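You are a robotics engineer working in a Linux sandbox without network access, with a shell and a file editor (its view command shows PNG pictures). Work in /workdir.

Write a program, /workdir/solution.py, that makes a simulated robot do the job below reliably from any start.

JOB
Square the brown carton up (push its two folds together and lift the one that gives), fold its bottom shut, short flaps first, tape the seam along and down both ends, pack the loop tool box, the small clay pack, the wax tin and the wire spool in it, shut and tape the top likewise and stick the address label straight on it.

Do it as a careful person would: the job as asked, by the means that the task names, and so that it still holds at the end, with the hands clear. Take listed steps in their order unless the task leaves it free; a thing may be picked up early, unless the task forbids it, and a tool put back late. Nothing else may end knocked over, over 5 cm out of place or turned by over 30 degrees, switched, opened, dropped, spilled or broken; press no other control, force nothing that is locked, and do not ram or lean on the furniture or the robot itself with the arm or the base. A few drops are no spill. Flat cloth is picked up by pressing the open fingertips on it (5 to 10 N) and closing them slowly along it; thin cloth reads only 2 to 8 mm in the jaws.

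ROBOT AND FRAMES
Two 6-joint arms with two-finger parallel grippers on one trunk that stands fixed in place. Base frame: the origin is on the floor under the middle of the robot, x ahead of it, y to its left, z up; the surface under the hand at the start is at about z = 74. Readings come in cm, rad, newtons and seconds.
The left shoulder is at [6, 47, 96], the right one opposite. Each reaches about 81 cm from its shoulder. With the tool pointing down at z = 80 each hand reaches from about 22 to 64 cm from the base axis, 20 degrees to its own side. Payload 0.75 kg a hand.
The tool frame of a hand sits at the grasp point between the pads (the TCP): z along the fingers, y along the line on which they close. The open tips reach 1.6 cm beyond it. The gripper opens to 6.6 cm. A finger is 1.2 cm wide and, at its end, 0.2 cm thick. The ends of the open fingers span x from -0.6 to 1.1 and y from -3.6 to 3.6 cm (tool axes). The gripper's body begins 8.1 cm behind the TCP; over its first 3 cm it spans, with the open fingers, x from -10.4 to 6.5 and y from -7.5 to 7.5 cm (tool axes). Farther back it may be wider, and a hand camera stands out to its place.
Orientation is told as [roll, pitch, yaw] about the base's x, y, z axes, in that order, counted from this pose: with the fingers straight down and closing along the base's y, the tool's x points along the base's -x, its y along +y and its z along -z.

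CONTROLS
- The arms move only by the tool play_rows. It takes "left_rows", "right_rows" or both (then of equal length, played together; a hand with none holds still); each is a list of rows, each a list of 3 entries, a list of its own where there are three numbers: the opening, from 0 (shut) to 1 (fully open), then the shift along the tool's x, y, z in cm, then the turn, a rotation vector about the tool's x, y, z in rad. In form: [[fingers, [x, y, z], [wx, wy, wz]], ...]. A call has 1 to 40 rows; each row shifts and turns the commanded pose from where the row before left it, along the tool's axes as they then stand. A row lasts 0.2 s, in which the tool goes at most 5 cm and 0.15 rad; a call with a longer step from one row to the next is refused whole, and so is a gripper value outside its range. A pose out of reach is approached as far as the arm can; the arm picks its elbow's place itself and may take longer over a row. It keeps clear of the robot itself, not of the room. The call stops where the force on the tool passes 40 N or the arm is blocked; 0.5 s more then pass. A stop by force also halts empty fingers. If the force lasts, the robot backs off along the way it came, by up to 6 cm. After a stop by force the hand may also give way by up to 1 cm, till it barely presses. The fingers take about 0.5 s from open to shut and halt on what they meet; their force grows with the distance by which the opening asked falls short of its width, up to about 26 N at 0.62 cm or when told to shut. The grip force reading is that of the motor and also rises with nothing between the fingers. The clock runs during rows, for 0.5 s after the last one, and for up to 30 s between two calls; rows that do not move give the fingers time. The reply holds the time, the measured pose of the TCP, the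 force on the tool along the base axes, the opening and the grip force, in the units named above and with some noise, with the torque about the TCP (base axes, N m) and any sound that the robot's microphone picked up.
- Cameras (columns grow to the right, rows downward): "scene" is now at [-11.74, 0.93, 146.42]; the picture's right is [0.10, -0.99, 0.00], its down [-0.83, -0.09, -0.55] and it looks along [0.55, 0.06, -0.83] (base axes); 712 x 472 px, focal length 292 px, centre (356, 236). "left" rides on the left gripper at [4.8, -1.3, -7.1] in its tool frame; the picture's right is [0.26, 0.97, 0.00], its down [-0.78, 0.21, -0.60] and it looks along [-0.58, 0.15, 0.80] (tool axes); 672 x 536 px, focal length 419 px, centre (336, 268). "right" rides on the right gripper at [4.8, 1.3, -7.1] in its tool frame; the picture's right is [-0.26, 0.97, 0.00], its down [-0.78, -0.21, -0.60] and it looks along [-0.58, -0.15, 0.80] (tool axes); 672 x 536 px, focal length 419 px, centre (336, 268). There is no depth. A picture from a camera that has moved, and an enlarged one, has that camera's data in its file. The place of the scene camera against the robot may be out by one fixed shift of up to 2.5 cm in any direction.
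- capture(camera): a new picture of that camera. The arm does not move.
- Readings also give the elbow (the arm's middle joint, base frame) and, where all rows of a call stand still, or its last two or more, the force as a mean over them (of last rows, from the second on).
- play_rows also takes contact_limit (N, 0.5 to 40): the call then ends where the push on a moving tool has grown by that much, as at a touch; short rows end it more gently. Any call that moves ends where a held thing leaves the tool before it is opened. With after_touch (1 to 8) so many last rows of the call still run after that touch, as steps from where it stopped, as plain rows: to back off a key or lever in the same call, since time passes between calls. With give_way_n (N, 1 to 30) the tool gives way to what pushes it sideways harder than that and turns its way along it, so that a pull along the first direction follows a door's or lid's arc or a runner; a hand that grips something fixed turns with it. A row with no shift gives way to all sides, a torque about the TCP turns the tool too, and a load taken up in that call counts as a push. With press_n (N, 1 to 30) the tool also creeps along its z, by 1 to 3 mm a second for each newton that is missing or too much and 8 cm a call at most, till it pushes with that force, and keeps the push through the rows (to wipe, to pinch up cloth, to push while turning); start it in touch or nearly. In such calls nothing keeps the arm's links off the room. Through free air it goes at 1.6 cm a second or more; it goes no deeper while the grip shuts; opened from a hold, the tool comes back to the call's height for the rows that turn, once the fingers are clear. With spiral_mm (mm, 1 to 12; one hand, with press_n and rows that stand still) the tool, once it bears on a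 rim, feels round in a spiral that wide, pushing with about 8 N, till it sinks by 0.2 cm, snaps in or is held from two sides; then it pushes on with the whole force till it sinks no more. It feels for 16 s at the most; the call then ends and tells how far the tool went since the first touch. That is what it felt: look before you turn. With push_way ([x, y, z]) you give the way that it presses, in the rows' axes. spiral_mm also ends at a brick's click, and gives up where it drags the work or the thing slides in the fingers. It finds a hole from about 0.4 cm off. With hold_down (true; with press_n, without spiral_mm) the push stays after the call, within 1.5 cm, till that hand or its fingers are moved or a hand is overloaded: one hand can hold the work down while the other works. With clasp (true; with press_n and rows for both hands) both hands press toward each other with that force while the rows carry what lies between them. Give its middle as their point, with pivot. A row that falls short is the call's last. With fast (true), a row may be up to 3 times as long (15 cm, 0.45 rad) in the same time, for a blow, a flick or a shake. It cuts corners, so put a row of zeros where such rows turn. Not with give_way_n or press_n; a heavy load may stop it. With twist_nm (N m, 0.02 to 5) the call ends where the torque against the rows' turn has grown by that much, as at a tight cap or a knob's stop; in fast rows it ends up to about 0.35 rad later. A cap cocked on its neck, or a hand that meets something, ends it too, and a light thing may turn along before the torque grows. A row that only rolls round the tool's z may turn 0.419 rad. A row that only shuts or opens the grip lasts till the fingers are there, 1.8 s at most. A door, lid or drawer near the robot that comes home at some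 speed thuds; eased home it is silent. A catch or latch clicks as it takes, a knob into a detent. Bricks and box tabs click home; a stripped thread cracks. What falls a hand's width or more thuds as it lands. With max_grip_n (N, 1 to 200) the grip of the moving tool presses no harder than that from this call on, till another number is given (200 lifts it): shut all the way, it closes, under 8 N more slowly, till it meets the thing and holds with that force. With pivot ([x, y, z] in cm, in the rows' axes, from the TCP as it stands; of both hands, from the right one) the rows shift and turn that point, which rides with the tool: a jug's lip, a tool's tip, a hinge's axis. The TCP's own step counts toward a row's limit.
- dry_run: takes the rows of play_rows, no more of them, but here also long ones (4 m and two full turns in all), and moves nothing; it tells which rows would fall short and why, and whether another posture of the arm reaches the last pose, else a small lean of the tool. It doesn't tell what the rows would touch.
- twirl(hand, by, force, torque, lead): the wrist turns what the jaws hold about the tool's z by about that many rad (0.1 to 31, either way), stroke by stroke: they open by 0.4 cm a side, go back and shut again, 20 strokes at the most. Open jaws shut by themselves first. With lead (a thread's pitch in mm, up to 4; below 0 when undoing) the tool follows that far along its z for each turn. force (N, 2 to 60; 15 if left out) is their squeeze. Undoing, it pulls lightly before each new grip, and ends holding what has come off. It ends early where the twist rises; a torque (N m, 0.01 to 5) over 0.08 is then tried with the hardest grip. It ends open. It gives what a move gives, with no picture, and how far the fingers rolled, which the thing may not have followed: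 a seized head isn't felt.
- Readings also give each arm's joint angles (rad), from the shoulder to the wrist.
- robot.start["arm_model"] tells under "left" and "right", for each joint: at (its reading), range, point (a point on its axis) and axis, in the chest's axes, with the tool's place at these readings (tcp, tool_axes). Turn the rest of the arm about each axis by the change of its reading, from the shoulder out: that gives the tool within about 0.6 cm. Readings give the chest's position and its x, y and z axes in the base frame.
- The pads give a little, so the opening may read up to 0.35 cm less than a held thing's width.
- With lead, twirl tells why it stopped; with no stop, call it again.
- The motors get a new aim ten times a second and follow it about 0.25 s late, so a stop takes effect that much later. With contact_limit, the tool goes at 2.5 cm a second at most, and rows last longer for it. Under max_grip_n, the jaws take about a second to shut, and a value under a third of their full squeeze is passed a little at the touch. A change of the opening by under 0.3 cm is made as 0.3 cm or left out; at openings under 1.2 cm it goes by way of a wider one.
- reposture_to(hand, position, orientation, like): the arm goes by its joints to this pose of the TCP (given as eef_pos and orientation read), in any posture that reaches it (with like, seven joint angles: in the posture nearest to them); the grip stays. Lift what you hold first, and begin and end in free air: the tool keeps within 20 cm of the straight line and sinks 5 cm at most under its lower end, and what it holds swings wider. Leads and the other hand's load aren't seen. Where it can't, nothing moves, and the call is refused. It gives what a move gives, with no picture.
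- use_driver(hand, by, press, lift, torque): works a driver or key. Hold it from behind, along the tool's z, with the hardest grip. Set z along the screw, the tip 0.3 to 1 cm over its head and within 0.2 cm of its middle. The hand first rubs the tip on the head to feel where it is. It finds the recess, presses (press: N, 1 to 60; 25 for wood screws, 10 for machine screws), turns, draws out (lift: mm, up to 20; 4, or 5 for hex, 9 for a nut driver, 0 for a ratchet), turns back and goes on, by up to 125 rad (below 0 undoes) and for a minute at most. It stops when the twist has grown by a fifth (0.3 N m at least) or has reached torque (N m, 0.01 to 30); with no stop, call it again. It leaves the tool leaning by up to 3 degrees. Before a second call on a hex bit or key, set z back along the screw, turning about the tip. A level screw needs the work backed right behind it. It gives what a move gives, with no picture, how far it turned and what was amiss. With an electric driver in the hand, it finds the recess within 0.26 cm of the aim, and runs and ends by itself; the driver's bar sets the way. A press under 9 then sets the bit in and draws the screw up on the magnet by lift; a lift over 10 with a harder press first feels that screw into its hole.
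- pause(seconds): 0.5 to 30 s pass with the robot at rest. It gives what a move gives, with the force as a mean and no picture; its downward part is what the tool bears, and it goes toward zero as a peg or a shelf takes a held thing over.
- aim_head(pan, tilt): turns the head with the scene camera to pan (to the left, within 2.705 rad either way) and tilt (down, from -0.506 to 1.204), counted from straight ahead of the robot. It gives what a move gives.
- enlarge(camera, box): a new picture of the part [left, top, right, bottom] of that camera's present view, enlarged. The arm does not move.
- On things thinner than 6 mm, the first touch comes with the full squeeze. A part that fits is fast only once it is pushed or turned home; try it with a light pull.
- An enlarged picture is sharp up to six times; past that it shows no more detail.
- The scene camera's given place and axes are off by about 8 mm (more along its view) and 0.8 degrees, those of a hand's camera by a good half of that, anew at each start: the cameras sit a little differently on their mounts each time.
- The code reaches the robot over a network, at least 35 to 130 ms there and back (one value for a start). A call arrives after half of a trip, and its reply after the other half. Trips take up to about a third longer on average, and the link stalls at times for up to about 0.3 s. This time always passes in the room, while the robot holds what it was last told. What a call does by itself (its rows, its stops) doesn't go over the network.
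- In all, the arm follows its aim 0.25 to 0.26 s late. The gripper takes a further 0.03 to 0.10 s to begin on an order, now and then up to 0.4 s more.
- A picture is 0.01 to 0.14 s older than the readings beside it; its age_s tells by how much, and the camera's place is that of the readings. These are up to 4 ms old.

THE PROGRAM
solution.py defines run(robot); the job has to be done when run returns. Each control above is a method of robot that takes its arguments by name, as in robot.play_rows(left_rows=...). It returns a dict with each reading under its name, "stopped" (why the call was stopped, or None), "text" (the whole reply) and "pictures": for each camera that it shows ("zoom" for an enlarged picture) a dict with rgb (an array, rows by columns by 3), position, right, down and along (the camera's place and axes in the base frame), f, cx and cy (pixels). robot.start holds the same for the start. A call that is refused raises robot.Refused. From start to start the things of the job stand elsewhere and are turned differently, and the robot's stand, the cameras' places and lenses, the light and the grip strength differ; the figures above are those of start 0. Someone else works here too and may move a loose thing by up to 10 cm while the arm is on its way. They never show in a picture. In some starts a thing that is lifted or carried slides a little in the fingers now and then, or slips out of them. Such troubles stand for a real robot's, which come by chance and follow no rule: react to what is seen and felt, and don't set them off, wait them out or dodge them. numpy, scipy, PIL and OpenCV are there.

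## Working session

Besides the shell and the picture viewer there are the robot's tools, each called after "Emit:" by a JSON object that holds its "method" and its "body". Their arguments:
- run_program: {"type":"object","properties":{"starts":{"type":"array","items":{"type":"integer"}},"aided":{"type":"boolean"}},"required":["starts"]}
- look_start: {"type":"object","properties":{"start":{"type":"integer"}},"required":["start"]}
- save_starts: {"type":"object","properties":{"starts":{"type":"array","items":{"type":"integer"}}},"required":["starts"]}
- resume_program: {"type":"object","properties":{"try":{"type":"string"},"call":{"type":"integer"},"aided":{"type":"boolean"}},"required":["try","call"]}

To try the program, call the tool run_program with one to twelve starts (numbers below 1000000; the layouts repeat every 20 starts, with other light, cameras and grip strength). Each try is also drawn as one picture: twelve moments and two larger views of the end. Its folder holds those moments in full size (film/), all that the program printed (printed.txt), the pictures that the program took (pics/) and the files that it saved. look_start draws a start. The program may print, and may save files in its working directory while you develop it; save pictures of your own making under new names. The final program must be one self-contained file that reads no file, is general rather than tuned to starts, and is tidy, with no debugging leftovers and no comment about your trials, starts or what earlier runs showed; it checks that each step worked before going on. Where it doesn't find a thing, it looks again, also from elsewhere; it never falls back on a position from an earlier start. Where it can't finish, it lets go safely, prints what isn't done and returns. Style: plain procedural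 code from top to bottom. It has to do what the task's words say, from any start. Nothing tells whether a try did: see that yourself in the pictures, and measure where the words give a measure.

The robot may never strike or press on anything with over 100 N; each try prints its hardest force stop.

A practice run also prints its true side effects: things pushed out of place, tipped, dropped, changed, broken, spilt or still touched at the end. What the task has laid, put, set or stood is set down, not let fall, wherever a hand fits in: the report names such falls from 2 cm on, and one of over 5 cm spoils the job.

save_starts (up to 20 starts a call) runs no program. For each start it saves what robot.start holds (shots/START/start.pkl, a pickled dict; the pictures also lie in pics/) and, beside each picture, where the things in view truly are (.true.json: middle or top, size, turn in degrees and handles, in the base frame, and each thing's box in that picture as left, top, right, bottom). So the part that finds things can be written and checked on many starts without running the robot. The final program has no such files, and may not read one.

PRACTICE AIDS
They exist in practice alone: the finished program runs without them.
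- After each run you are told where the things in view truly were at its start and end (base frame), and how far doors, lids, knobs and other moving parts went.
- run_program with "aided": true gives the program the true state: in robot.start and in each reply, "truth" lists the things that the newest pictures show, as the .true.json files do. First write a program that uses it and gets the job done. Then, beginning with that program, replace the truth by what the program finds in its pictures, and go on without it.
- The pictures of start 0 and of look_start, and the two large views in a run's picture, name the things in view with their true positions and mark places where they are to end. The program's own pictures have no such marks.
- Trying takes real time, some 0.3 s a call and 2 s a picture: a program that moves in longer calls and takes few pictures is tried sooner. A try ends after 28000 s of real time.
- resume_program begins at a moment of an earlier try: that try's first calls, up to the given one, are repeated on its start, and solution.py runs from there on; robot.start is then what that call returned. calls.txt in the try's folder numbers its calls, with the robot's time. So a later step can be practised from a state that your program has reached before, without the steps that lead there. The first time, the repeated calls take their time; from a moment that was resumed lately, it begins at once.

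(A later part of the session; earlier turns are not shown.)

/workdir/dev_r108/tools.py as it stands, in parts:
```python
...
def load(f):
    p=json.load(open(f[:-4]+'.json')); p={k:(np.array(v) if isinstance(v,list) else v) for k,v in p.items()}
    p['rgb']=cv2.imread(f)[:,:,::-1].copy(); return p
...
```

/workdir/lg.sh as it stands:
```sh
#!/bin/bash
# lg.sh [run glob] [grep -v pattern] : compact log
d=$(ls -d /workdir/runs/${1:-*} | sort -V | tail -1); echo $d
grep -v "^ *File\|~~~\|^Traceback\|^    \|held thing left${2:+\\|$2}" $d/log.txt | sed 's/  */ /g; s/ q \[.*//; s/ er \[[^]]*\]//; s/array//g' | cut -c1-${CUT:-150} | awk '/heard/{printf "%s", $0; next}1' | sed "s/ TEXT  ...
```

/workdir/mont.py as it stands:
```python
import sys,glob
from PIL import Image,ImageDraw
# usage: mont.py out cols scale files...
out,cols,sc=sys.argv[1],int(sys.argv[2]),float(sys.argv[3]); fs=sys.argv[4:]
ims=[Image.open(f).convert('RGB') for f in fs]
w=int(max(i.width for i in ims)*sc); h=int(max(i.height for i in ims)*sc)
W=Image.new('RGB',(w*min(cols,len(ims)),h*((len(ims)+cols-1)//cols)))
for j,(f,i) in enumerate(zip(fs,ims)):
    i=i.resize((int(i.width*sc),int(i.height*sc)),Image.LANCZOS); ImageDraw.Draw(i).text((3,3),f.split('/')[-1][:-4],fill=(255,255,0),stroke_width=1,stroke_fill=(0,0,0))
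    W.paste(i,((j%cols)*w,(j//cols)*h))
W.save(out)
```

```bash
cd /workdir && CUT=190 ./lg.sh "112_start34"; ls runs/112_start34/o; CUT=190 TAIL=400 ./lg.sh "112_start39" | head -90
```

```text
/workdir/runs/112_start34
[145] clay pack 0.83 [ 39. 19.6 -78.5] ('err', ([ 0.9, -0.2]), 2)
[145] wire spool 0.94 [ 33.3 31.4 -80. ] ('err', ([ 0.9, -0. ]), 19)
[145] wax tin 0.72 [ 49.3 25. -80. ] ('err', ([ 1. , -0.1]), 35)
[145] grasp loop tool box [48.9 8.4 61.5] 1.8 [0 0 0]
[149] loop tool box 0.53 [48.9 8.4 61.5] ('err', ([ 0.9, -0.3]), -2)
[152] loop tool box 0.92 [48.8 8.4 63. ] ('err', ([ 0.8, -0.3]), 0)
[152] grasp loop tool box [48.8 8.4 63. ] 1.7 [0 0 0]
[156] loop tool box 0.52 [48.8 8.4 63. ] ('err', ([ 0.8, -0.3]), 0)
[159] loop tool box 0.92 [48.7 8.4 61.5] ('err', ([ 0.7, -0.3]), -2)
[159] grasp loop tool box [48.7 8.4 61.5] 1.8 [0 0 0]
[163] loop tool box 0.52 [48.7 8.4 61.5] ('err', ([ 0.7, -0.3]), -2)
[166] loop tool box 0.92 [48.8 8.4 61.5] ('err', ([ 0.8, -0.3]), -2)
[166] grasp loop tool box [48.8 8.4 61.5] 1.8 [0 0 0]
[170] loop tool box 0.55 [48.8 8.4 61.5] ('err', ([ 0.8, -0.3]), -2)
[173] loop tool box 0.92 [48.7 8.4 61.5] ('err', ([ 0.7, -0.3]), -2)
[173] MISHAP the loop tool box lies where it cannot be gripped
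[173] at l tip [ 24.6 55.2 108.4] e [-0.1 0.2 -0. ] F [4. 1. 2.] w 5.98
[173] at r tip [ 24.8 -54.9 108.5] e [0. 0.1 0.1] F [-0. -0. 1.] w 6.61
where sight_item:106 < pick:110 < shift_item:187 < make_room:205
[189] loop tool box 0.92 [48.9 8.4 61.5] ('err', ([ 0.9, -0.3]), -2)
[189] clay pack 0.84 [ 39. 19.6 -78.5] ('err', ([ 0.9, -0.2]), 2)
[189] wire spool 0.94 [ 33.3 31.4 -80. ] ('err', ([ 0.9, -0. ]), 19)
[189] wax tin 0.72 [ 49.3 25. -80. ] ('err', ([ 1. , -0.1]), 35)
[189] grasp loop tool box [48.9 8.4 61.5] 1.8 [0 0 0]
[193] loop tool box 0.51 [48.9 8.4 61.5] ('err', ([ 0.9, -0.3]), -2)
[196] loop tool box 0.92 [48.8 8.4 63. ] ('err', ([ 0.8, -0.3]), 0)
[196] grasp loop tool box [48.8 8.4 63. ] 1.7 [0 0 0]
[200] loop tool box 0.53 [48.8 8.4 63. ] ('err', ([ 0.8, -0.3]), 0)
[203] loop tool box 0.92 [48.7 8.4 61.5] ('err', ([ 0.7, -0.3]), -2)
[203] grasp loop tool box [48.7 8.4 61.5] 1.8 [0 0 0]
[207] loop tool box 0.54 [48.7 8.4 61.5] ('err', ([ 0.7, -0.3]), -2)
[210] loop tool box 0.92 [48.8 8.4 61.5] ('err', ([ 0.8, -0.3]), -2)
[210] grasp loop tool box [48.8 8.4 61.5] 1.8 [0 0 0]
[214] loop tool box 0.50 [48.8 8.4 61.5] ('err', ([ 0.8, -0.3]), -2)
[217] loop tool box 0.92 [48.7 8.4 61.5] ('err', ([ 0.7, -0.3]), -2)
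[217] MISHAP the loop tool box lies where it cannot be gripped
[217] at l tip [ 24.8 54.9 108.4] e [ 0.1 -0.1 0. ] F [3. 1. 2.] w 5.98
[217] at r tip [ 24.9 -55. 108.4] e [0.1 0. 0. ] F [-1. 0. 0.] w 6.61
where sight_item:106 < pick:110 < shift_item:187 < make_room:205
[233] loop tool box 0.92 [48.9 8.4 61.5] ('err', ([ 0.9, -0.3]), -2)
[233] clay pack 0.84 [ 39. 19.6 -78.5] ('err', ([ 0.9, -0.2]), 2)
[233] wire spool 0.94 [ 33.3 31.4 -80. ] ('err', ([ 0.9, -0. ]), 19)
[233] wax tin 0.72 [ 49.3 25. -80. ] ('err', ([ 1. , -0.1]), 35)
[233] grasp loop tool box [48.9 8.4 61.5] 1.8 [0 0 0]
[237] loop tool box 0.53 [48.9 8.4 61.5] ('err', ([ 0.9, -0.3]), -2)
[240] loop tool box 0.92 [48.8 8.4 63. ] ('err', ([ 0.8, -0.3]), 0)
[240] grasp loop tool box [48.8 8.4 63. ] 1.7 [0 0 0]
[244] loop tool box 0.53 [48.8 8.4 63. ] ('err', ([ 0.8, -0.3]), 0)
[247] loop tool box 0.92 [48.7 8.4 61.5] ('err', ([ 0.7, -0.3]), -2)
[247] grasp loop tool box [48.7 8.4 61.5] 1.8 [0 0 0]
[251] loop tool box 0.51 [48.7 8.4 61.5] ('err', ([ 0.7, -0.3]), -2)
[254] loop tool box 0.92 [48.8 8.4 61.5] ('err', ([ 0.8, -0.3]), -2)
[254] grasp loop tool box [48.8 8.4 61.5] 1.8 [0 0 0]
[258] loop tool box 0.50 [48.8 8.4 61.5] ('err', ([ 0.8, -0.3]), -2)
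[261] loop tool box 0.92 [48.7 8.4 61.5] ('err', ([ 0.7, -0.3]), -2)
[261] MISHAP the loop tool box lies where it cannot be gripped
[261] at l tip [ 24.9 55.1 108.3] e [ 0.2 0.1 -0.2] F [4. 2. 2.] w 5.98
[261] at r tip [ 24.7 -55. 108.7] e [-0.1 0. 0.2] F [ 1. 0. -0.] w 6.61
where sight_item:106 < pick:110 < shift_item:187 < make_room:205
[277] loop tool box 0.92 [48.9 8.4 61.5] ('err', ([ 0.9, -0.3]), -2)
[277] clay pack 0.84 [ 39. 19.6 -78.5] ('err', ([ 0.9, -0.2]), 2)
[277] wire spool 0.94 [ 33.3 31.4 -80. ] ('err', ([ 0.9, -0. ]), 19)
[277] wax tin 0.72 [ 49.3 25. -80. ] ('err', ([ 1. , -0.1]), 35)
[277] grasp loop tool box [48.9 8.4 61.5] 1.8 [0 0 0]
[281] loop tool box 0.50 [48.9 8.4 61.5] ('err', ([ 0.9, -0.3]), -2)
[284] loop tool box 0.92 [48.8 8.4 63. ] ('err', ([ 0.8, -0.3]), 0)
[284] grasp loop tool box [48.8 8.4 63. ] 1.7 [0 0 0]
[288] loop tool box 0.51 [48.8 8.4 63. ] ('err', ([ 0.8, -0.3]), 0)
[291] loop tool box 0.92 [48.7 8.4 61.5] ('err', ([ 0.7, -0.3]), -2)
[291] grasp loop tool box [48.7 8.4 61.5] 1.8 [0 0 0]
[295] loop tool box 0.50 [48.7 8.4 61.5] ('err', ([ 0.7, -0.3]), -2)
[298] loop tool box 0.92 [48.7 8.4 62.2] ('err', ([ 0.7, -0.3]), -1)
[298] grasp loop tool box [48.7 8.4 62.2] 1.8 [0 0 0]
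[302] loop tool box 0.53 [48.7 8.4 62.2] ('err', ([ 0.7, -0.3]), -1)
[305] loop tool box 0.92 [48.8 8.4 61.5] ('err', ([ 0.8, -0.3]), -2)
[305] MISHAP the loop tool box lies where it cannot be gripped
[305] at l tip [ 24.8 54.9 108.3] e [ 0. -0.1 -0.1] F [4. 1. 2.] w 5.98
[305] at r tip [ 24.7 -55.1 108.5] e [-0.1 -0. 0. ] F [ 0. -0. 0.] w 6.61
where sight_item:106 < pick:110 < shift_item:187 < make_room:205
[321] loop tool box 0.92 [48.9 8.4 61.5] ('err', ([ 0.9, -0.3]), -2)
[321] clay pack 0.84 [ 39. 19.6 -81.5] ('err', ([ 0.9, -0.2]), -2)
[321] wire spool 0.94 [ 33.3 31.4 -80. ] ('err', ([ 0.9, -0. ]), 19)
[321] wax tin 0.72 [ 49.3 25. -80. ] ('err', ([ 1. , -0.1]), 35)
[321] grasp loop tool box [48.9 8.4 61.5] 1.8 [0 0 0]
[325] loop tool box 0.51 [48.9 8.4 61.5] ('err', ([ 0.9, -0.3]), -2)
[328] loop tool box 0.92 [48.8 8.4 63. ] ('err', ([ 0.8, -0.3]), 0)
[328] grasp loop tool box [48.8 8.4 63. ] 1.7 [0 0 0]
[332] loop tool box 0.53 [48.8 8.4 63. ] ('err', ([ 0.8, -0.3]), 0)
[335] loop tool box 0.92 [48.7 8.4 61.5] ('err', ([ 0.7, -0.3]), -2)
[335] grasp loop tool box [48.7 8.4 61.5] 1.8 [0 0 0]
[339] loop tool box 0.51 [48.7 8.4 61.5] ('err', ([ 0.7, -0.3]), -2)
[342] loop tool box 0.92 [48.8 8.4 61.5] ('err', ([ 0.8, -0.3]), -2)
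[342] grasp loop tool box [48.8 8.4 61.5] 1.8 [0 0 0]
[346] loop tool box 0.53 [48.8 8.4 61.5] ('err', ([ 0.8, -0.3]), -2)
[349] loop tool box 0.92 [48.7 8.4 61.5] ('err', ([ 0.7, -0.3]), -2)
[349] MISHAP the loop tool box lies where it cannot be gripped
[349] at l tip [ 24.9 55. 108.3] e [ 0.2 0. -0.1] F [4. 2. 3.] w 5.98
[349] at r tip [ 24.8 -54.9 108.4] e [ 0.1 0.1 -0.1] F [-0. 0. -0.] w 6.61
where sight_item:106 < pick:110 < shift_item:187 < make_room:205
[365] loop tool box 0.92 [48.9 8.4 61.5] ('err', ([ 0.9, -0.3]), -2)
[365] clay pack 0.84 [ 39. 19.6 -78.5] ('err', ([ 0.9, -0.2]), 2)
[365] wire spool 0.94 [ 33.3 31.4 -80. ] ('err', ([ 0.9, -0. ]), 19)
[365] wax tin 0.72 [ 49.3 25. -80. ] ('err', ([ 1. , -0.1]), 35)
[365] grasp loop tool box [48.9 8.4 61.5] 1.8 [0 0 0]
[369] loop tool box 0.50 [48.9 8.4 61.5] ('err', ([ 0.9, -0.3]), -2)
[372] loop tool box 0.92 [48.8 8.4 63. ] ('err', ([ 0.8, -0.3]), 0)
[372] grasp loop tool box [48.8 8.4 63. ] 1.7 [0 0 0]
[376] loop tool box 0.51 [48.8 8.4 63. ] ('err', ([ 0.8, -0.3]), 0)
[379] loop tool box 0.92 [48.7 8.4 61.5] ('err', ([ 0.7, -0.3]), -2)
[379] grasp loop tool box [48.7 8.4 61.5] 1.8 [0 0 0]
[383] loop tool box 0.50 [48.7 8.4 61.5] ('err', ([ 0.7, -0.3]), -2)
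[386] loop tool box 0.92 [48.8 8.4 62.2] ('err', ([ 0.8, -0.3]), -1)
[386] grasp loop tool box [48.8 8.4 62.2] 1.8 [0 0 0]
[390] loop tool box 0.51 [48.8 8.4 62.2] ('err', ([ 0.8, -0.3]), -1)
[393] loop tool box 0.92 [48.7 8.4 61.5] ('err', ([ 0.7, -0.3]), -2)
[393] MISHAP the loop tool box lies where it cannot be gripped
[393] at l tip [ 24.8 55. 108.4] e [ 0. 0. -0.] F [4. 0. 2.] w 5.98
[393] at r tip [ 24.8 -54.9 108.7] e [0. 0.1 0.2] F [ 1. -1. 0.] w 6.61
where sight_item:106 < pick:110 < shift_item:187 < make_room:205
[409] loop tool box 0.92 [48.9 8.4 61.5] ('err', ([ 0.9, -0.3]), -2)
[409] clay pack 0.84 [ 39. 19.6 -78.5] ('err', ([ 0.9, -0.2]), 2)
[409] wire spool 0.94 [ 33.3 31.4 -80. ] ('err', ([ 0.9, -0. ]), 19)
[409] wax tin 0.72 [ 49.3 25. -80. ] ('err', ([ 1. , -0.1]), 35)
[409] grasp loop tool box [48.9 8.4 61.5] 1.8 [0 0 0]
[413] loop tool box 0.51 [48.9 8.4 61.5] ('err', ([ 0.9, -0.3]), -2)
[416] loop tool box 0.92 [48.8 8.4 63. ] ('err', ([ 0.8, -0.3]), 0)
[416] grasp loop tool box [48.8 8.4 63. ] 1.7 [0 0 0]
[420] loop tool box 0.50 [48.8 8.4 63. ] ('err', ([ 0.8, -0.3]), 0)
[423] loop tool box 0.92 [48.7 8.4 61.5] ('err', ([ 0.7, -0.3]), -2)
[423] grasp loop tool box [48.7 8.4 61.5] 1.8 [0 0 0]
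[427] loop tool box 0.50 [48.7 8.4 61.5] ('err', ([ 0.7, -0.3]), -2)
[430] loop tool box 0.92 [48.8 8.4 61.5] ('err', ([ 0.8, -0.3]), -2)
[430] grasp loop tool box [48.8 8.4 61.5] 1.8 [0 0 0]
[434] loop tool box 0.52 [48.8 8.4 61.5] ('err', ([ 0.8, -0.3]), -2)
[437] loop tool box 0.92 [48.7 8.4 61.5] ('err', ([ 0.7, -0.3]), -2)
[437] MISHAP the loop tool box lies where it cannot be gripped
[437] at l tip [ 24.8 55. 108.3] e [ 0.1 0. -0.1] F [5. 0. 2.] w 5.98
[437] at r tip [ 24.9 -55.1 108.7] e [ 0.2 -0. 0.2] F [-1. 0. -0.] w 6.61
where sight_item:106 < pick:110 < shift_item:187 < make_room:205
[453] loop tool box 0.92 [48.9 8.4 61.5] ('err', ([ 0.9, -0.3]), -2)
[453] clay pack 0.84 [ 39. 19.6 -81.5] ('err', ([ 0.9, -0.2]), -2)
[453] wire spool 0.94 [ 33.3 31.4 -80. ] ('err', ([ 0.9, -0. ]), 19)
[453] wax tin 0.72 [ 49.3 25. -80. ] ('err', ([ 1. , -0.1]), 35)
[453] grasp loop tool box [48.9 8.4 61.5] 1.8 [0 0 0]
[457] loop tool box 0.51 [48.9 8.4 61.5] ('err', ([ 0.9, -0.3]), -2)
[460] loop tool box 0.92 [48.8 8.4 63. ] ('err', ([ 0.8, -0.3]), 0)
[460] grasp loop tool box [48.8 8.4 63. ] 1.7 [0 0 0]
[464] loop tool box 0.53 [48.8 8.4 63. ] ('err', ([ 0.8, -0.3]), 0)
[467] loop tool box 0.92 [48.7 8.4 61.5] ('err', ([ 0.7, -0.3]), -2)
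[467] grasp loop tool box [48.7 8.4 61.5] 1.8 [0 0 0]
[471] loop tool box 0.52 [48.7 8.4 61.5] ('err', ([ 0.7, -0.3]), -2)
[474] loop tool box 0.92 [48.8 8.4 62.2] ('err', ([ 0.8, -0.3]), -1)
[474] grasp loop tool box [48.8 8.4 62.2] 1.8 [0 0 0]
[478] loop tool box 0.51 [48.8 8.4 62.2] ('err', ([ 0.8, -0.3]), -1)
[481] loop tool box 0.92 [48.7 8.4 61.5] ('err', ([ 0.7, -0.3]), -2)
[481] MISHAP the loop tool box lies where it cannot be gripped
[481] at l tip [ 24.7 54.9 108.3] e [-0. -0.1 -0.1] F [4. 1. 2.] w 5.98
[481] at r tip [ 24.7 -55.1 108.5] e [-0. -0.1 0.1] F [ 1. -0. -0.] w 6.61
where sight_item:106 < pick:110 < shift_item:187 < make_room:205
[497] loop tool box 0.92 [48.9 8.4 61.5] ('err', ([ 0.9, -0.3]), -2)
[497] clay pack 0.83 [ 39. 19.6 -78.5] ('err', ([ 0.9, -0.2]), 2)
[497] wire spool 0.94 [ 33.3 31.4 -80. ] ('err', ([ 0.9, -0. ]), 19)
[497] wax tin 0.72 [ 49.3 25. -80. ] ('err', ([ 1. , -0.1]), 35)
[497] grasp loop tool box [48.9 8.4 61.5] 1.8 [0 0 0]
[501] loop tool box 0.50 [48.9 8.4 61.5] ('err', ([ 0.9, -0.3]), -2)
[504] loop tool box 0.92 [48.8 8.4 63. ] ('err', ([ 0.8, -0.3]), 0)
[504] grasp loop tool box [48.8 8.4 63. ] 1.7 [0 0 0]
[508] loop tool box 0.50 [48.8 8.4 63. ] ('err', ([ 0.8, -0.3]), 0)
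[511] loop tool box 0.92 [48.7 8.4 61.5] ('err', ([ 0.7, -0.3]), -2)
[511] grasp loop tool box [48.7 8.4 61.5] 1.8 [0 0 0]
[515] loop tool box 0.52 [48.7 8.4 61.5] ('err', ([ 0.7, -0.3]), -2)
[518] loop tool box 0.92 [48.8 8.4 62.2] ('err', ([ 0.8, -0.3]), -1)
[518] grasp loop tool box [48.8 8.4 62.2] 1.8 [0 0 0]
[522] loop tool box 0.51 [48.8 8.4 62.2] ('err', ([ 0.8, -0.3]), -1)
[525] loop tool box 0.92 [48.7 8.4 61.5] ('err', ([ 0.7, -0.3]), -2)
[525] MISHAP the loop tool box lies where it cannot be gripped
[525] at l tip [ 24.7 54.9 108.5] e [-0.1 -0.1 0. ] F [3. 1. 2.] w 5.98
[525] at r tip [ 24.8 -55.1 108.5] e [ 0. -0.1 0.1] F [-0. -0. 0.] w 6.61
where sight_item:106 < pick:110 < shift_item:187 < make_room:205
[541] loop tool box 0.92 [48.9 8.4 61.5] ('err', ([ 0.9, -0.3]), -2)
[541] clay pack 0.84 [ 39. 19.6 -78.5] ('err', ([ 0.9, -0.2]), 2)
[541] wire spool 0.94 [ 33.3 31.4 -80. ] ('err', ([ 0.9, -0. ]), 19)
[541] wax tin 0.72 [ 49.3 25. -80. ] ('err', ([ 1. , -0.1]), 35)
[541] grasp loop tool box [48.9 8.4 61.5] 1.8 [0 0 0]
[545] loop tool box 0.52 [48.9 8.4 61.5] ('err', ([ 0.9, -0.3]), -2)
[548] loop tool box 0.92 [48.8 8.4 63. ] ('err', ([ 0.8, -0.3]), 0)
[548] grasp loop tool box [48.8 8.4 63. ] 1.7 [0 0 0]
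[552] loop tool box 0.52 [48.8 8.4 63. ] ('err', ([ 0.8, -0.3]), 0)
[555] loop tool box 0.92 [48.7 8.4 61.5] ('err', ([ 0.7, -0.3]), -2)
[555] grasp loop tool box [48.7 8.4 61.5] 1.8 [0 0 0]
[559] loop tool box 0.51 [48.7 8.4 61.5] ('err', ([ 0.7, -0.3]), -2)
[562] loop tool box 0.92 [48.8 8.4 62.2] ('err', ([ 0.8, -0.3]), -1)
[562] grasp loop tool box [48.8 8.4 62.2] 1.8 [0 0 0]
[566] loop tool box 0.52 [48.8 8.4 62.2] ('err', ([ 0.8, -0.3]), -1)
[569] loop tool box 0.92 [48.7 8.4 61.5] ('err', ([ 0.7, -0.3]), -2)
[569] MISHAP the loop tool box lies where it cannot be gripped
[569] at l tip [ 24.8 55.1 108.4] e [ 0.1 0.1 -0. ] F [4. 1. 3.] w 5.98
[569] at r tip [ 24.7 -55. 108.5] e [-0.1 -0. 0. ] F [ 0. -0. -1.] w 6.61
where sight_item:106 < pick:110 < shift_item:187 < make_room:205
== FAILED 2 make room tries 12 call 582 t 977.8
0082_claypack.jpg
0087_claypackthere.jpg
0105_looptoolbox.jpg
0112_looptoolbox.jpg
0119_looptoolbox.jpg
0126_looptoolbox.jpg
0130_mishap.jpg
0149_looptoolbox.jpg
0156_looptoolbox.jpg
0163_looptoolbox.jpg
0170_looptoolbox.jpg
0174_mishap.jpg
0193_looptoolbox.jpg
0200_looptoolbox.jpg
0207_looptoolbox.jpg
0214_looptoolbox.jpg
0218_mishap.jpg
0237_looptoolbox.jpg
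0244_looptoolbox.jpg
0251_looptoolbox.jpg
0258_looptoolbox.jpg
0262_mishap.jpg
0281_looptoolbox.jpg
0288_looptoolbox.jpg
0295_looptoolbox.jpg
0302_looptoolbox.jpg
0306_mishap.jpg
0325_looptoolbox.jpg
0332_looptoolbox.jpg
0339_looptoolbox.jpg
0346_looptoolbox.jpg
0350_mishap.jpg
0369_looptoolbox.jpg
0376_looptoolbox.jpg
0383_looptoolbox.jpg
0390_looptoolbox.jpg
0394_mishap.jpg
0413_looptoolbox.jpg
0420_looptoolbox.jpg
0427_looptoolbox.jpg
0434_looptoolbox.jpg
0438_mishap.jpg
0457_looptoolbox.jpg
0464_looptoolbox.jpg
0471_looptoolbox.jpg
0478_looptoolbox.jpg
0482_mishap.jpg
0501_looptoolbox.jpg
0508_looptoolbox.jpg
0515_looptoolbox.jpg
0522_looptoolbox.jpg
0526_mishap.jpg
0545_looptoolbox.jpg
0552_looptoolbox.jpg
0559_looptoolbox.jpg
0566_looptoolbox.jpg
0570_mishap.jpg
/workdir/runs/112_start39
variant 1
== done 0 calibrate on the flat carton tries 1 call 69 t 136.8
[72] gun 0.71 [ 34.4 -45.6 4.6] ('err', ([-9. , -2.3]), 0)
[75] note label match 85.0 [53. 15.5 10. ]
[75] label 1.00 [53. 15.3 14.9] ('err', ([-0.5, 0.3]), 1)
[76] loop tool box 0.79 [62.2 32.5 78.9] ('err', ([-0.4, 0.5]), 0)
[76] clay pack 0.82 [ 45.1 32. -18.5] ('err', ([-0.6, 0.3]), 0)
[76] wire spool 0.96 [ 31.2 13.8 -80. ] ('err', ([-0.4, 0.1]), 19)
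[76] wax tin 0.74 [ 27.6 28.1 -80. ] ('err', ([-0.5, 0.3]), 3)
[76] goal flat [ 42.7 -13.5 -125.9] [ 37.5 -14. -80. ] 4.3
== done 1 find the things tries 1 call 76 t 140.1 gun [43.4, -43.3] 5.0
[79] loop tool box 0.78 [62.2 32.5 78.9] ('err', ([-0.4, 0.5]), 0)
[79] clay pack 0.82 [ 45.1 32. -17.4] ('err', ([-0.6, 0.3]), 2)
[79] wire spool 0.95 [ 31.2 13.9 -80. ] ('err', ([-0.4, 0.2]), 19)
[79] wax tin 0.75 [ 27.6 28.1 -80. ] ('err', ([-0.5, 0.3]), 3)
[79] grasp wire spool [31.2 13.9 40. ] 1.9 [16. 0. -0.]
[83] wire spool 0.63 [ 30.3 12.8 -80. ] ('err', ([-1.4, -0.9]), 19)
[90] wire spool there -0.02 [ 30.3 12.8 -80. ] ('err', ([-1.4, -0.9]), 19)
[90] MISHAP the wire spool has been moved
[90] at l tip [30.1 12.8 79.3] e [ 0.1 0.2 -0.1] F [ 4. -2. -3.] w 6.59
[90] at r tip [ 24.7 -55.1 108.8] e [-0. -0.1 0.3] F [ 1. -1. 0.] w 6.59
where pick:119 < shift_item:187 < make_room:205
[108] loop tool box 0.77 [62.2 32.5 79.2] ('err', ([-0.4, 0.5]), 0)
[108] clay pack 0.82 [ 45.1 32. -17.4] ('err', ([-0.6, 0.3]), 2)
[108] wire spool 0.94 [ 31.2 13.9 -80. ] ('err', ([-0.4, 0.2]), 19)
[108] wax tin 0.75 [ 27.6 28.1 -80. ] ('err', ([-0.5, 0.3]), 3)
[108] grasp wire spool [31.2 13.9 40. ] 1.9 [16. 0. -0.]
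[112] wire spool 0.63 [ 30.4 12.8 -80. ] ('err', ([-1.3, -0.9]), 19)
[117] wire spool there 0.04 [ 30.4 12.8 -80. ] ('err', ([-1.3, -0.9]), 19)
[117] MISHAP the wire spool has been moved
[117] at l tip [30.1 12.5 79.3] e [-0. -0.1 -0.1] F [-2. 4. 2.] w 6.59
[117] at r tip [ 24.7 -55.1 108.4] e [-0. -0.1 -0. ] F [ 0. 2. -0.] w 6.59
where pick:119 < shift_item:187 < make_room:205
[135] loop tool box 0.78 [62.2 32.5 79.2] ('err', ([-0.4, 0.5]), 0)
[135] clay pack 0.82 [ 45.1 32. -17.4] ('err', ([-0.6, 0.3]), 2)
[135] wire spool 0.95 [ 31.2 13.9 -80. ] ('err', ([-0.4, 0.2]), 19)
[135] wax tin 0.75 [ 27.6 28.1 -80. ] ('err', ([-0.5, 0.3]), 3)
[135] grasp wire spool [31.2 13.9 40. ] 1.9 [16. 0. -0.]
[139] wire spool 0.63 [ 30.3 12.7 -80. ] ('err', ([-1.4, -1. ]), 19)
[139] grasp wire spool [30.3 12.7 40. ] 1.9 [16. 0. -0.]
[143] wire spool 0.52 [ 30.3 12.7 -80. ] ('err', ([-1.4, -1. ]), 19)
[146] wire spool 0.95 [ 31.2 13.9 -80. ] ('err', ([-0.4, 0.2]), 19)
[146] grasp wire spool [31.2 13.9 40. ] 1.9 [16. 0. -0.]
[150] wire spool 0.62 [ 30.3 12.8 -80. ] ('err', ([-1.4, -0.9]), 19)
[156] wire spool there 0.01 [ 30.3 12.8 -80. ] ('err', ([-1.4, -0.9]), 19)
[156] MISHAP the wire spool has been moved
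[156] at l tip [30.1 12.5 79.4] e [ 0.1 -0.1 0. ] F [ 0. -1. -4.] w 6.59
[156] at r tip [ 24.8 -55. 108.6] e [0.1 0. 0.1] F [ 0. -0. -0.] w 6.59
where pick:119 < shift_item:187 < make_room:205
[174] loop tool box 0.78 [62.2 32.5 78.9] ('err', ([-0.4, 0.5]), 0)
[174] clay pack 0.82 [ 45.1 32. -17.4] ('err', ([-0.6, 0.3]), 2)
[174] wire spool 0.94 [ 31.2 13.9 -80. ] ('err', ([-0.4, 0.2]), 19)
[174] wax tin 0.75 [ 27.6 28.1 -80. ] ('err', ([-0.5, 0.3]), 3)
[174] grasp wire spool [31.2 13.9 40. ] 1.9 [16. 0. -0.]
[178] wire spool 0.63 [ 30.4 12.8 -80. ] ('err', ([-1.3, -0.9]), 19)
[185] wire spool there 0.02 [ 30.4 12.8 -80. ] ('err', ([-1.3, -0.9]), 19)
[185] MISHAP the wire spool has been moved
[185] at l tip [30.2 12.6 79.4] e [ 0.1 0. -0. ] F [ 1. 0. -3.] w 6.59
[185] at r tip [ 24.8 -55. 108.3] e [ 0. -0. -0.1] F [0. 0. 1.] w 6.59
where pick:119 < shift_item:187 < make_room:205
[203] loop tool box 0.78 [62.2 32.5 79.2] ('err', ([-0.4, 0.5]), 0)
[203] clay pack 0.82 [ 45.1 32. -17.4] ('err', ([-0.6, 0.3]), 2)
[203] wire spool 0.95 [ 31.2 13.9 -80. ] ('err', ([-0.4, 0.2]), 19)
[203] wax tin 0.75 [ 27.6 28.1 -80. ] ('err', ([-0.5, 0.3]), 3)
[203] grasp wire spool [31.2 13.9 40. ] 1.9 [16. 0. -0.]
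[207] wire spool 0.64 [ 30.3 12.6 -80. ] ('err', ([-1.4, -1.1]), 19)
[207] grasp wire spool [30.3 12.6 40. ] 1.9 [16. 0. -0.]
[211] wire spool 0.53 [ 30.3 12.6 -80. ] ('err', ([-1.4, -1.1]), 19)
[214] wire spool 0.95 [ 31.2 13.9 -80. ] ('err', ([-0.4, 0.2]), 19)
[214] grasp wire spool [31.2 13.9 40. ] 1.9 [16. 0. -0.]
[218] wire spool 0.61 [ 30.5 12.9 -80. ] ('err', ([-1.2, -0.8]), 19)
[225] wire spool there 0.06 [ 30.5 12.9 -80. ] ('err', ([-1.2, -0.8]), 19)
width 4.21
[228] goal wire spool [ 40. 19.9 220. ]
[240] loop tool box 0.77 [62.2 32.5 79.2] ('err', ([-0.4, 0.5]), 0)
[240] clay pack 0.81 [ 45.1 32. -17.4] ('err', ([-0.6, 0.3]), 2)
[240] wire spool 0.93 [ 38.9 19.1 -80. ] ('err', ([-0.5, 0.3]), 19)
[240] wax tin 0.75 [ 27.6 28.1 -80. ] ('err', ([-0.5, 0.3]), 3)
== done 2 make room tries 6 call 240 t 346.5
[243] goal flat is [ 42.7 -13.5 -125.8]
[251] goal flat is [ 38. -14.3 -98.5]
[260] goal flat is [ 37.7 -13.8 -87.2]
[270] goal flat is [ 37.3 -14. -82.3]
 [281] STOP stopped in row 16 (right hand): the force on the tool passed its limit at 40 N (the readings are from after the stop); the commanded pose is now the m
[281] MISHAP stopped in row 16 (right hand): the force on the tool passed its limit at 40 N (the readings are from after the stop); the commanded pose is now the measured one
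[281] at l tip [34.9 4.9 74.4] e [0.1 0.2 0.2] F [-1. 2. -0.] w 4.91
[281] at r tip [ 39.1 -23.6 87.2] e [ 1.5 -8.2 -0. ] F [3. 0. 3.] w 5.02
where both:269 < push_open:285 < square_up:340
[301] carton [ 37.5 -17. 4.7 -68.2 0. 0. 0. 0. ] 0.57 0.99 rb0 bb0
```

```bash
cd /workdir && ls runs/112_start39/o | head -20 | tr '\n' ' '; python3 mont.py v/a.png 3 0.7 runs/112_start34/o/0149_looptoolbox.jpg runs/112_start39/o/0083_wirespool.jpg runs/112_start39/o/0090_wirespoolthere.jpg runs/112_start37/o/0250_carton.jpg runs/112_start37/o/0259_carton.jpg runs/112_start37/o/0332_carton.jpg
```

```text
0083_wirespool.jpg 0090_wirespoolthere.jpg 0091_mishap.jpg 0112_wirespool.jpg 0117_wirespoolthere.jpg 0118_mishap.jpg 0139_wirespool.jpg 0143_wirespool.jpg 0150_wirespool.jpg 0156_wirespoolthere.jpg 0157_mishap.jpg 0178_wirespool.jpg 0185_wirespoolthere.jpg 0186_mishap.jpg 0207_wirespool.jpg 0211_wirespool.jpg 0218_wirespool.jpg 0225_wirespoolthere.jpg 0282_mishap.jpg 0301_carton.jpg 
```

View /workdir/v/a.png

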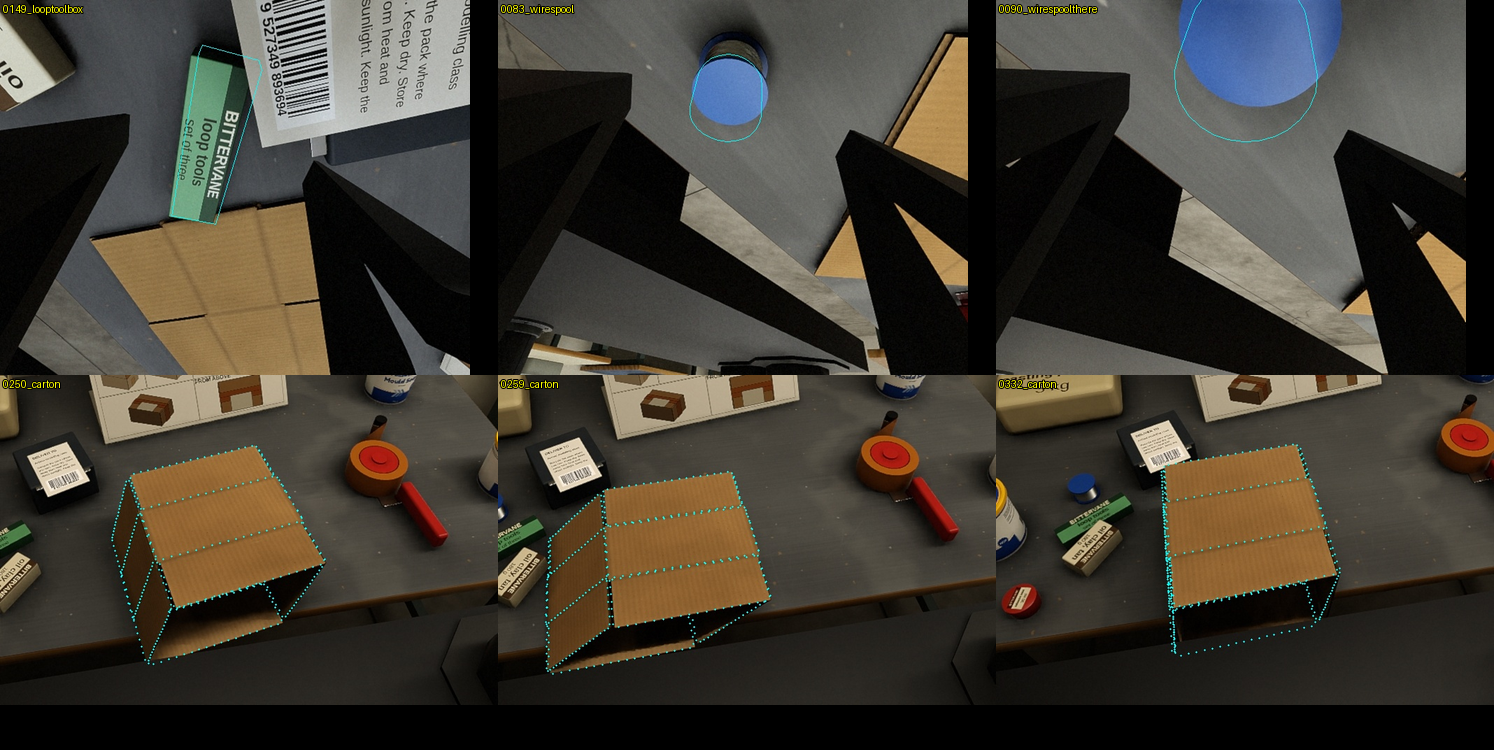

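```bash
cd /workdir && for d in $(ls -d runs/10[5-9]_* runs/11[0-9]_* | sort -V); do python3 - $d <<'E'
import sys,re
d=sys.argv[1]
try: t=open(d+'/log.txt').read()
except: sys.exit()
m=re.search(r'== done 2 .*?\n(.*?)== (done|FAILED) 3',t,re.S)
if not m: sys.exit()
out=[]
for l in m[1].split('\n'):
    k=re.match(r'\[\d+\] carton \[([^]]*)\]',l)
    if k: v=[float(x) for x in k[1].split()]; out.append(f'({v[0]:.0f},{v[1]:.0f},{v[2]:.0f}|{90+v[3]:.0f})')
    if 'MISHAP' in l: out.append('M:'+l.split('MISHAP')[1][:34])
print(d[5:],' '.join(out))
E
done
```

```text
108_start20 (37,-4,6|73) (36,-2,8|86)
108_start21 (36,-11,10|73) (36,-9,11|90)
108_start22 M: stopped in row 17 (right hand): t (40,-20,4|22) (39,-17,4|68) (39,-6,-2|49) (39,-5,-1|72) (39,-1,-1|80) (39,-1,-1|80) (39,-2,-0|81) (38,-3,-1|90)
108_start23 (37,-10,6|76) (37,-8,4|91)
108_start25 (35,-6,11|74) (35,-4,11|90)
108_start26 (35,-6,15|74) (35,-5,14|91)
108_start27 (36,-6,11|74) (35,-4,12|91)
108_start28 (36,-10,13|73) (36,-8,12|91)
112_start30 (36,-6,6|73) (37,-4,6|90)
112_start31 (38,-14,11|2) (38,-10,10|72) (39,-14,11|88)
112_start32 (38,-14,13|2) (36,-10,10|75) (36,-8,10|90)
112_start33 (36,-10,10|74) (36,-7,10|90)
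112_start35 (37,-10,8|73) (36,-8,8|90)
112_start36 (35,-14,16|73) (35,-13,15|90)
112_start37 (36,-10,10|73) (35,1,2|44) M: stopped in row 2 (left hand): the (35,1,2|45) M: stopped in row 9 (left hand): the (35,1,2|44) (33,0,4|80) (33,2,4|78) (33,2,3|78) (33,2,3|78)
112_start38 (36,-11,9|73) (36,-9,8|89)
112_start39 M: stopped in row 16 (right hand): t (38,-17,5|22) (37,-13,5|66) (37,-3,1|49) (36,-3,2|74) (36,0,4|83) (36,-1,4|91)
112_start44 (36,-10,11|75) (36,-8,11|90)
112_start48 (36,-11,10|73) (36,-9,10|90)
```

```bash
cd /workdir && grep -A4 "STOP" runs/108_start22/log.txt | cut -c1-200 | head -8; grep -A4 "STOP" runs/112_start39/log.txt | cut -c1-200 | head -6; ls runs/108_start22/o | head -12 | tr '\n' ' '; python3 - <<'E'
import pickle,numpy as np
np.set_printoptions(precision=1,suppress=True,linewidth=200)
for d,lo,hi in(('112_start39',277,281),('112_start38',0,0),('112_start37',234,259)):
    R=pickle.load(open(f'/workdir/runs/{d}/rec.pkl','rb'))
    print(d)
    for n,step,l,r in R:
        if (lo<=n<=hi) or (hi==0 and step==3 and l[0][2]<76): print(n,'L',l[0],l[0]-l[1],l[2],'R',r[0],r[0]-r[1],r[2])
E
```

```text
  [150] STOP stopped in row 17 (right hand): the force on the tool passed its limit at 40 N (the readings are from after the stop); the commanded pose is now the m
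[150] MISHAP stopped in row 17 (right hand): the force on the tool passed its limit at 40 N (the readings are from after the stop); the commanded pose is now the measured one
[150] at l tip [37.2  0.8 74.3] e [-0.1  0.1  0.1] er [-0. -0.  0.] F [-1.  0.  1.] w 4.98 q [0.8 0.7 1.7 1.3 0.4 1.4]
[150] at r tip [ 41.2 -27.1  87.5] e [ 1.2 -7.6  0.2] er [-0. -1.  1.] F [ 2. -1.  0.] w 5.02 q [ 0.5  0.3  1.8  0.1  1.  -1.3]
where both:269 < push_open:285 < square_up:340
--
  [306] STOP stopped in row 5 (right hand): the held thing left the tool; the commanded pose is now the measured one
[311] carton [ 38.4 -10.2   9.3   2.2 -11.2 -11.2  -2.  150. ] 0.56 0.99 rb167 rt0 fb-11 ft0 bb-11 bt0 lw90
  [281] STOP stopped in row 16 (right hand): the force on the tool passed its limit at 40 N (the readings are from after the stop); the commanded pose is now the m
[281] MISHAP stopped in row 16 (right hand): the force on the tool passed its limit at 40 N (the readings are from after the stop); the commanded pose is now the measured one
[281] at l tip [34.9  4.9 74.4] e [0.1 0.2 0.2] er [-0. -0.  0.] F [-1.  2. -0.] w 4.91 q [0.8 0.7 1.9 1.6 0.4 1.1]
[281] at r tip [ 39.1 -23.6  87.2] e [ 1.5 -8.2 -0. ] er [ 0. -1.  1.] F [3. 0. 3.] w 5.02 q [ 0.6  0.3  1.8  0.1  1.  -1.2]
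where both:269 < push_open:285 < square_up:340
--
0084_claypack.jpg 0090_claypackthere.jpg 0151_mishap.jpg 0168_carton.jpg 0189_carton.jpg 0200_carton.jpg 0219_carton.jpg 0230_carton.jpg 0241_carton.jpg 0251_carton.jpg 0262_carton.jpg 0265_carton.jpg 112_start39
277 L [34.5  6.1 74.8] [-0.2  0.3 -0.4] [0.9 0.1 1.8] R [ 40.  -34.1  75.4] [-0.1  0.2  0.2] [1.9 0.5 1.6]
278 L [34.5  6.1 74.8] [-0.2  0.3 -0.4] [1. 0. 2.] R [ 40.1 -34.4  75.1] [-0.  -0.1 -0.1] [2.3 0.7 2.3]
279 L [34.9  4.2 74.4] [ 0.1 -0.1  0.5] [-3.6 24.7 -0.8] R [ 40.2 -33.6  74. ] [ 0.3 -0.7  0.1] [  3.8 -28.1   0.4]
280 L [34.9  4.5 74.2] [-0.   0.2  0.2] [-1.8 10.8  3.9] R [ 39.9 -30.7  82.3] [ 0.4 -0.4  0.3] [  0.6 -15.3   5.5]
281 L [34.9  4.9 74.4] [0.1 0.2 0.2] [-0.6  2.4 -0.3] R [ 39.1 -23.6  87.2] [ 1.5 -8.2 -0. ] [2.9 0.2 3.1]
112_start38
140 L [34.5  1.4 75.4] [ 0.  -0.1  0.2] [ 0.9 -2.2  1.8] R [ 24.7 -54.9 108.2] [-0.   0.1 -0.3] [3.1 0.  1. ]
141 L [34.5  1.6 75.1] [ 0.1  0.1 -0.1] [ 1.6 -2.2  1.8] R [ 24.7 -54.9 108.2] [-0.   0.1 -0.3] [ 2.7 -0.9  1.6]
142 L [34.5  1.7 74.9] [ 0.   0.2 -0.3] [ 0.8 -0.5  1.6] R [ 40.5 -38.4  88.3] [-0.1  0.   0.1] [ 0.8 -0.3  2.1]
143 L [34.5  1.7 74.9] [ 0.   0.2 -0.3] [-0.5  0.5  2.6] R [ 40.7 -38.3  75.5] [0.  0.1 0.3] [2.9 0.3 2.2]
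144 L [34.5  1.7 74.9] [ 0.   0.2 -0.3] [-0.2  0.1  1.4] R [ 40.7 -38.5  75.1] [ 0.1 -0.1 -0.1] [1.6 0.8 2.4]
145 L [34.4  1.8 74.9] [-0.   0.3 -0.3] [-0.7  0.   1.4] R [ 40.5 -38.3  75. ] [-0.1  0.1 -0.2] [ 5.4  1.1 -2.1]
146 L [34.4  1.8 74.9] [-0.   0.3 -0.3] [0.4 0.4 1.9] R [ 40.6 -38.6  75.1] [-0.  -0.2 -0.1] [ 1.2  0.5 -3.8]
147 L [34.8  0.3 74.2] [0.1 0.2 0.3] [-4.5 29.5 -1. ] R [ 40.7 -37.6  74.1] [ 0.3 -0.5  0.1] [  3.5 -29.2  -0.9]
148 L [34.9  0.3 74.2] [0.2 0.2 0.3] [-1.6 11.4  8. ] R [ 40.1 -34.8  82.4] [ 0.1 -0.5  0.4] [ -0.3 -13.4   4.6]
149 L [34.9  0.8 74.3] [0.3 0.3 0.1] [1.2 4.8 0.1] R [ 38.3 -20.2  88. ] [ 0.6 -0.6  0.8] [ -2.7 -12.7   9.2]
150 L [34.9  0.8 74.4] [0.3 0.3 0.2] [ 0.3  2.6 -2.3] R [ 37.9 -19.8  87.6] [ 0.2 -0.4  0.3] [ -3.7 -10.7   1.2]
112_start37
234 L [34.2  1.9 75.2] [-0.1 -0.   0. ] [-1.1  0.8  1.9] R [ 24.5 -54.9 108.5] [-0.3  0.1  0.1] [ 2.7 -1.1  2.5]
235 L [34.2  1.9 75.1] [-0.1 -0.1 -0.1] [-0.4  0.5  1.8] R [ 40.3 -37.9  88.1] [-0.3  0.1 -0.1] [-0.7  0.2  2.4]
236 L [34.2  1.9 75. ] [-0.1 -0.  -0.2] [ 0.4 -0.5  2. ] R [ 40.6 -37.8  75.5] [0.1 0.2 0.3] [ 0.9 -0.4  2.3]
237 L [34.2  1.9 75. ] [-0.1 -0.  -0.2] [0.2 0.4 0.9] R [ 40.6 -38.1  75.1] [ 0.1 -0.1 -0.1] [2.  1.  1.5]
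238 L [34.1  2.  74.9] [-0.1  0.  -0.3] [-0.3  1.4  1.6] R [ 40.3 -37.8  75.1] [-0.3  0.2 -0.1] [ 5.6  1.2 -3.8]
239 L [34.1  2.  74.9] [-0.1  0.  -0.3] [-1.5  0.7  1.6] R [ 40.4 -38.1  75.2] [-0.1 -0.2 -0. ] [-1.4  0.1 -4.1]
240 L [34.6  0.7 74.2] [0.2 0.1 0.2] [-4.3 28.8  0.1] R [ 40.7 -37.4  74. ] [ 0.3 -0.9  0.1] [  2.9 -29.9  -1. ]
241 L [34.7  0.7 74.2] [0.2 0.1 0.2] [-1.2 11.  13.1] R [ 40.4 -34.5  82.3] [ 0.5 -0.7  0.3] [ -1.4 -17.    6.6]
242 L [34.6  1.  74.4] [ 0.2 -0.   0.2] [-1.1  4.4  2.8] R [ 38.3 -19.8  87.5] [ 0.7 -0.7  0.2] [ -2.1 -11.1   4. ]
243 L [34.5  1.  74.4] [0.1 0.  0.2] [ 1.8  1.2 -0.9] R [ 38.  -19.4  87.3] [ 0.5 -0.5 -0. ] [ -3.2 -11.4  -0.7]
244 L [33.8  5.9 80.7] [ 0.1  0.  -0.5] [ 3.2 -4.1 -3.8] R [ 37.6 -18.8  87.3] [0.  0.1 0. ] [-4.  -5.3  1.2]
245 L [32.4 13.9 94.8] [ 0.   0.1 -0.4] [ 2.9 -2.7 -1.2] R [ 37.6 -18.7  87.4] [0.1 0.1 0.1] [-2.5 -4.5  1.5]
246 L [32.4 14.  94.9] [ 0.   0.2 -0.3] [ 1.9 -2.3 -2.5] R [ 39.1 -28.3  87.4] [ 0.1 -0.3 -0.2] [ 4.8  5.2 -1.6]
247 L [32.4 14.  94.9] [-0.   0.2 -0.3] [ 1.4 -1.3 -3.3] R [ 39.4 -31.   99.1] [-0.  -0.  -0.5] [ 0.4  0.8 -3.1]
248 L [ 25.   55.  108.2] [ 0.3  0.  -0.2] [ 0.1  0.1 -3.1] R [ 39.5 -31.1  99.3] [ 0.1 -0.  -0.3] [ 1.2  0.8 -3. ]
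249 L [ 24.9  55.1 108.4] [ 0.2  0.1 -0. ] [ 1.3  0.1 -2.7] R [ 24.6 -54.8 108.2] [-0.1  0.2 -0.2] [ 4.5 -1.6  3.1]
251 L [ 25.   55.2 108.6] [0.2 0.2 0.1] [ 2.   1.2 -0.9] R [ 37.4 -20.3  96. ] [-0.1 -0.1  0.1] [-5.7 -4.1 -2. ]
252 L [ 24.9  55.2 108.6] [0.2 0.2 0.1] [ 1.6  1.2 -0.7] R [ 37.3 -20.1  90. ] [-0.2  0.1  0.1] [1.5 0.2 3.4]
253 L [ 24.9  55.2 108.6] [0.2 0.2 0.1] [ 1.9  0.8 -0.8] R [ 37.6 -20.3  90. ] [ 0.1 -0.1  0.1] [-4.7 -2.2 -1.2]
254 L [ 24.9  55.2 108.7] [0.2 0.2 0.2] [1.3 0.4 0.8] R [35.3 -4.  83.3] [ 0.5 -0.2  0.1] [-3.8 -7.   2.1]
256 L [ 24.9  55.2 108.7] [0.2 0.2 0.3] [ 1.4 -0.4 -0.1] R [ 36.9 -15.4  96.1] [ 0.2 -0.1 -0.4] [-0.3  0.5 -2.9]
257 L [ 24.9  55.2 108.7] [0.2 0.2 0.3] [ 0.5  0.5 -0.2] R [ 36.9 -15.4  96.1] [ 0.2 -0.1 -0.3] [-0.5 -0.5 -2. ]
258 L [ 24.9  55.2 108.8] [0.1 0.2 0.3] [ 1.2  0.8 -0.5] R [ 25.  -55.  108.3] [ 0.2 -0.  -0.1] [ 4.6 -1.2  2.3]
```

```bash
cd /workdir && python3 mont.py v/a.png 2 1.0 runs/112_start39/o/0282_mishap.jpg runs/108_start22/o/0151_mishap.jpg; sed -n '/^281/,+3p' runs/112_start39/calls.txt | cut -c1-300; grep -n "281\|280" runs/112_start39/calls.txt | head -5 | cut -c1-300
```

```text
281 449.9 s play_rows
282 450.0 s enlarge
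283 450.8 s reposture_to
284 451.6 s reposture_to
199:199 281.2 s play_rows
280:280 446.2 s play_rows
281:281 449.9 s play_rows
655:655 1281.7 s play_rows
```

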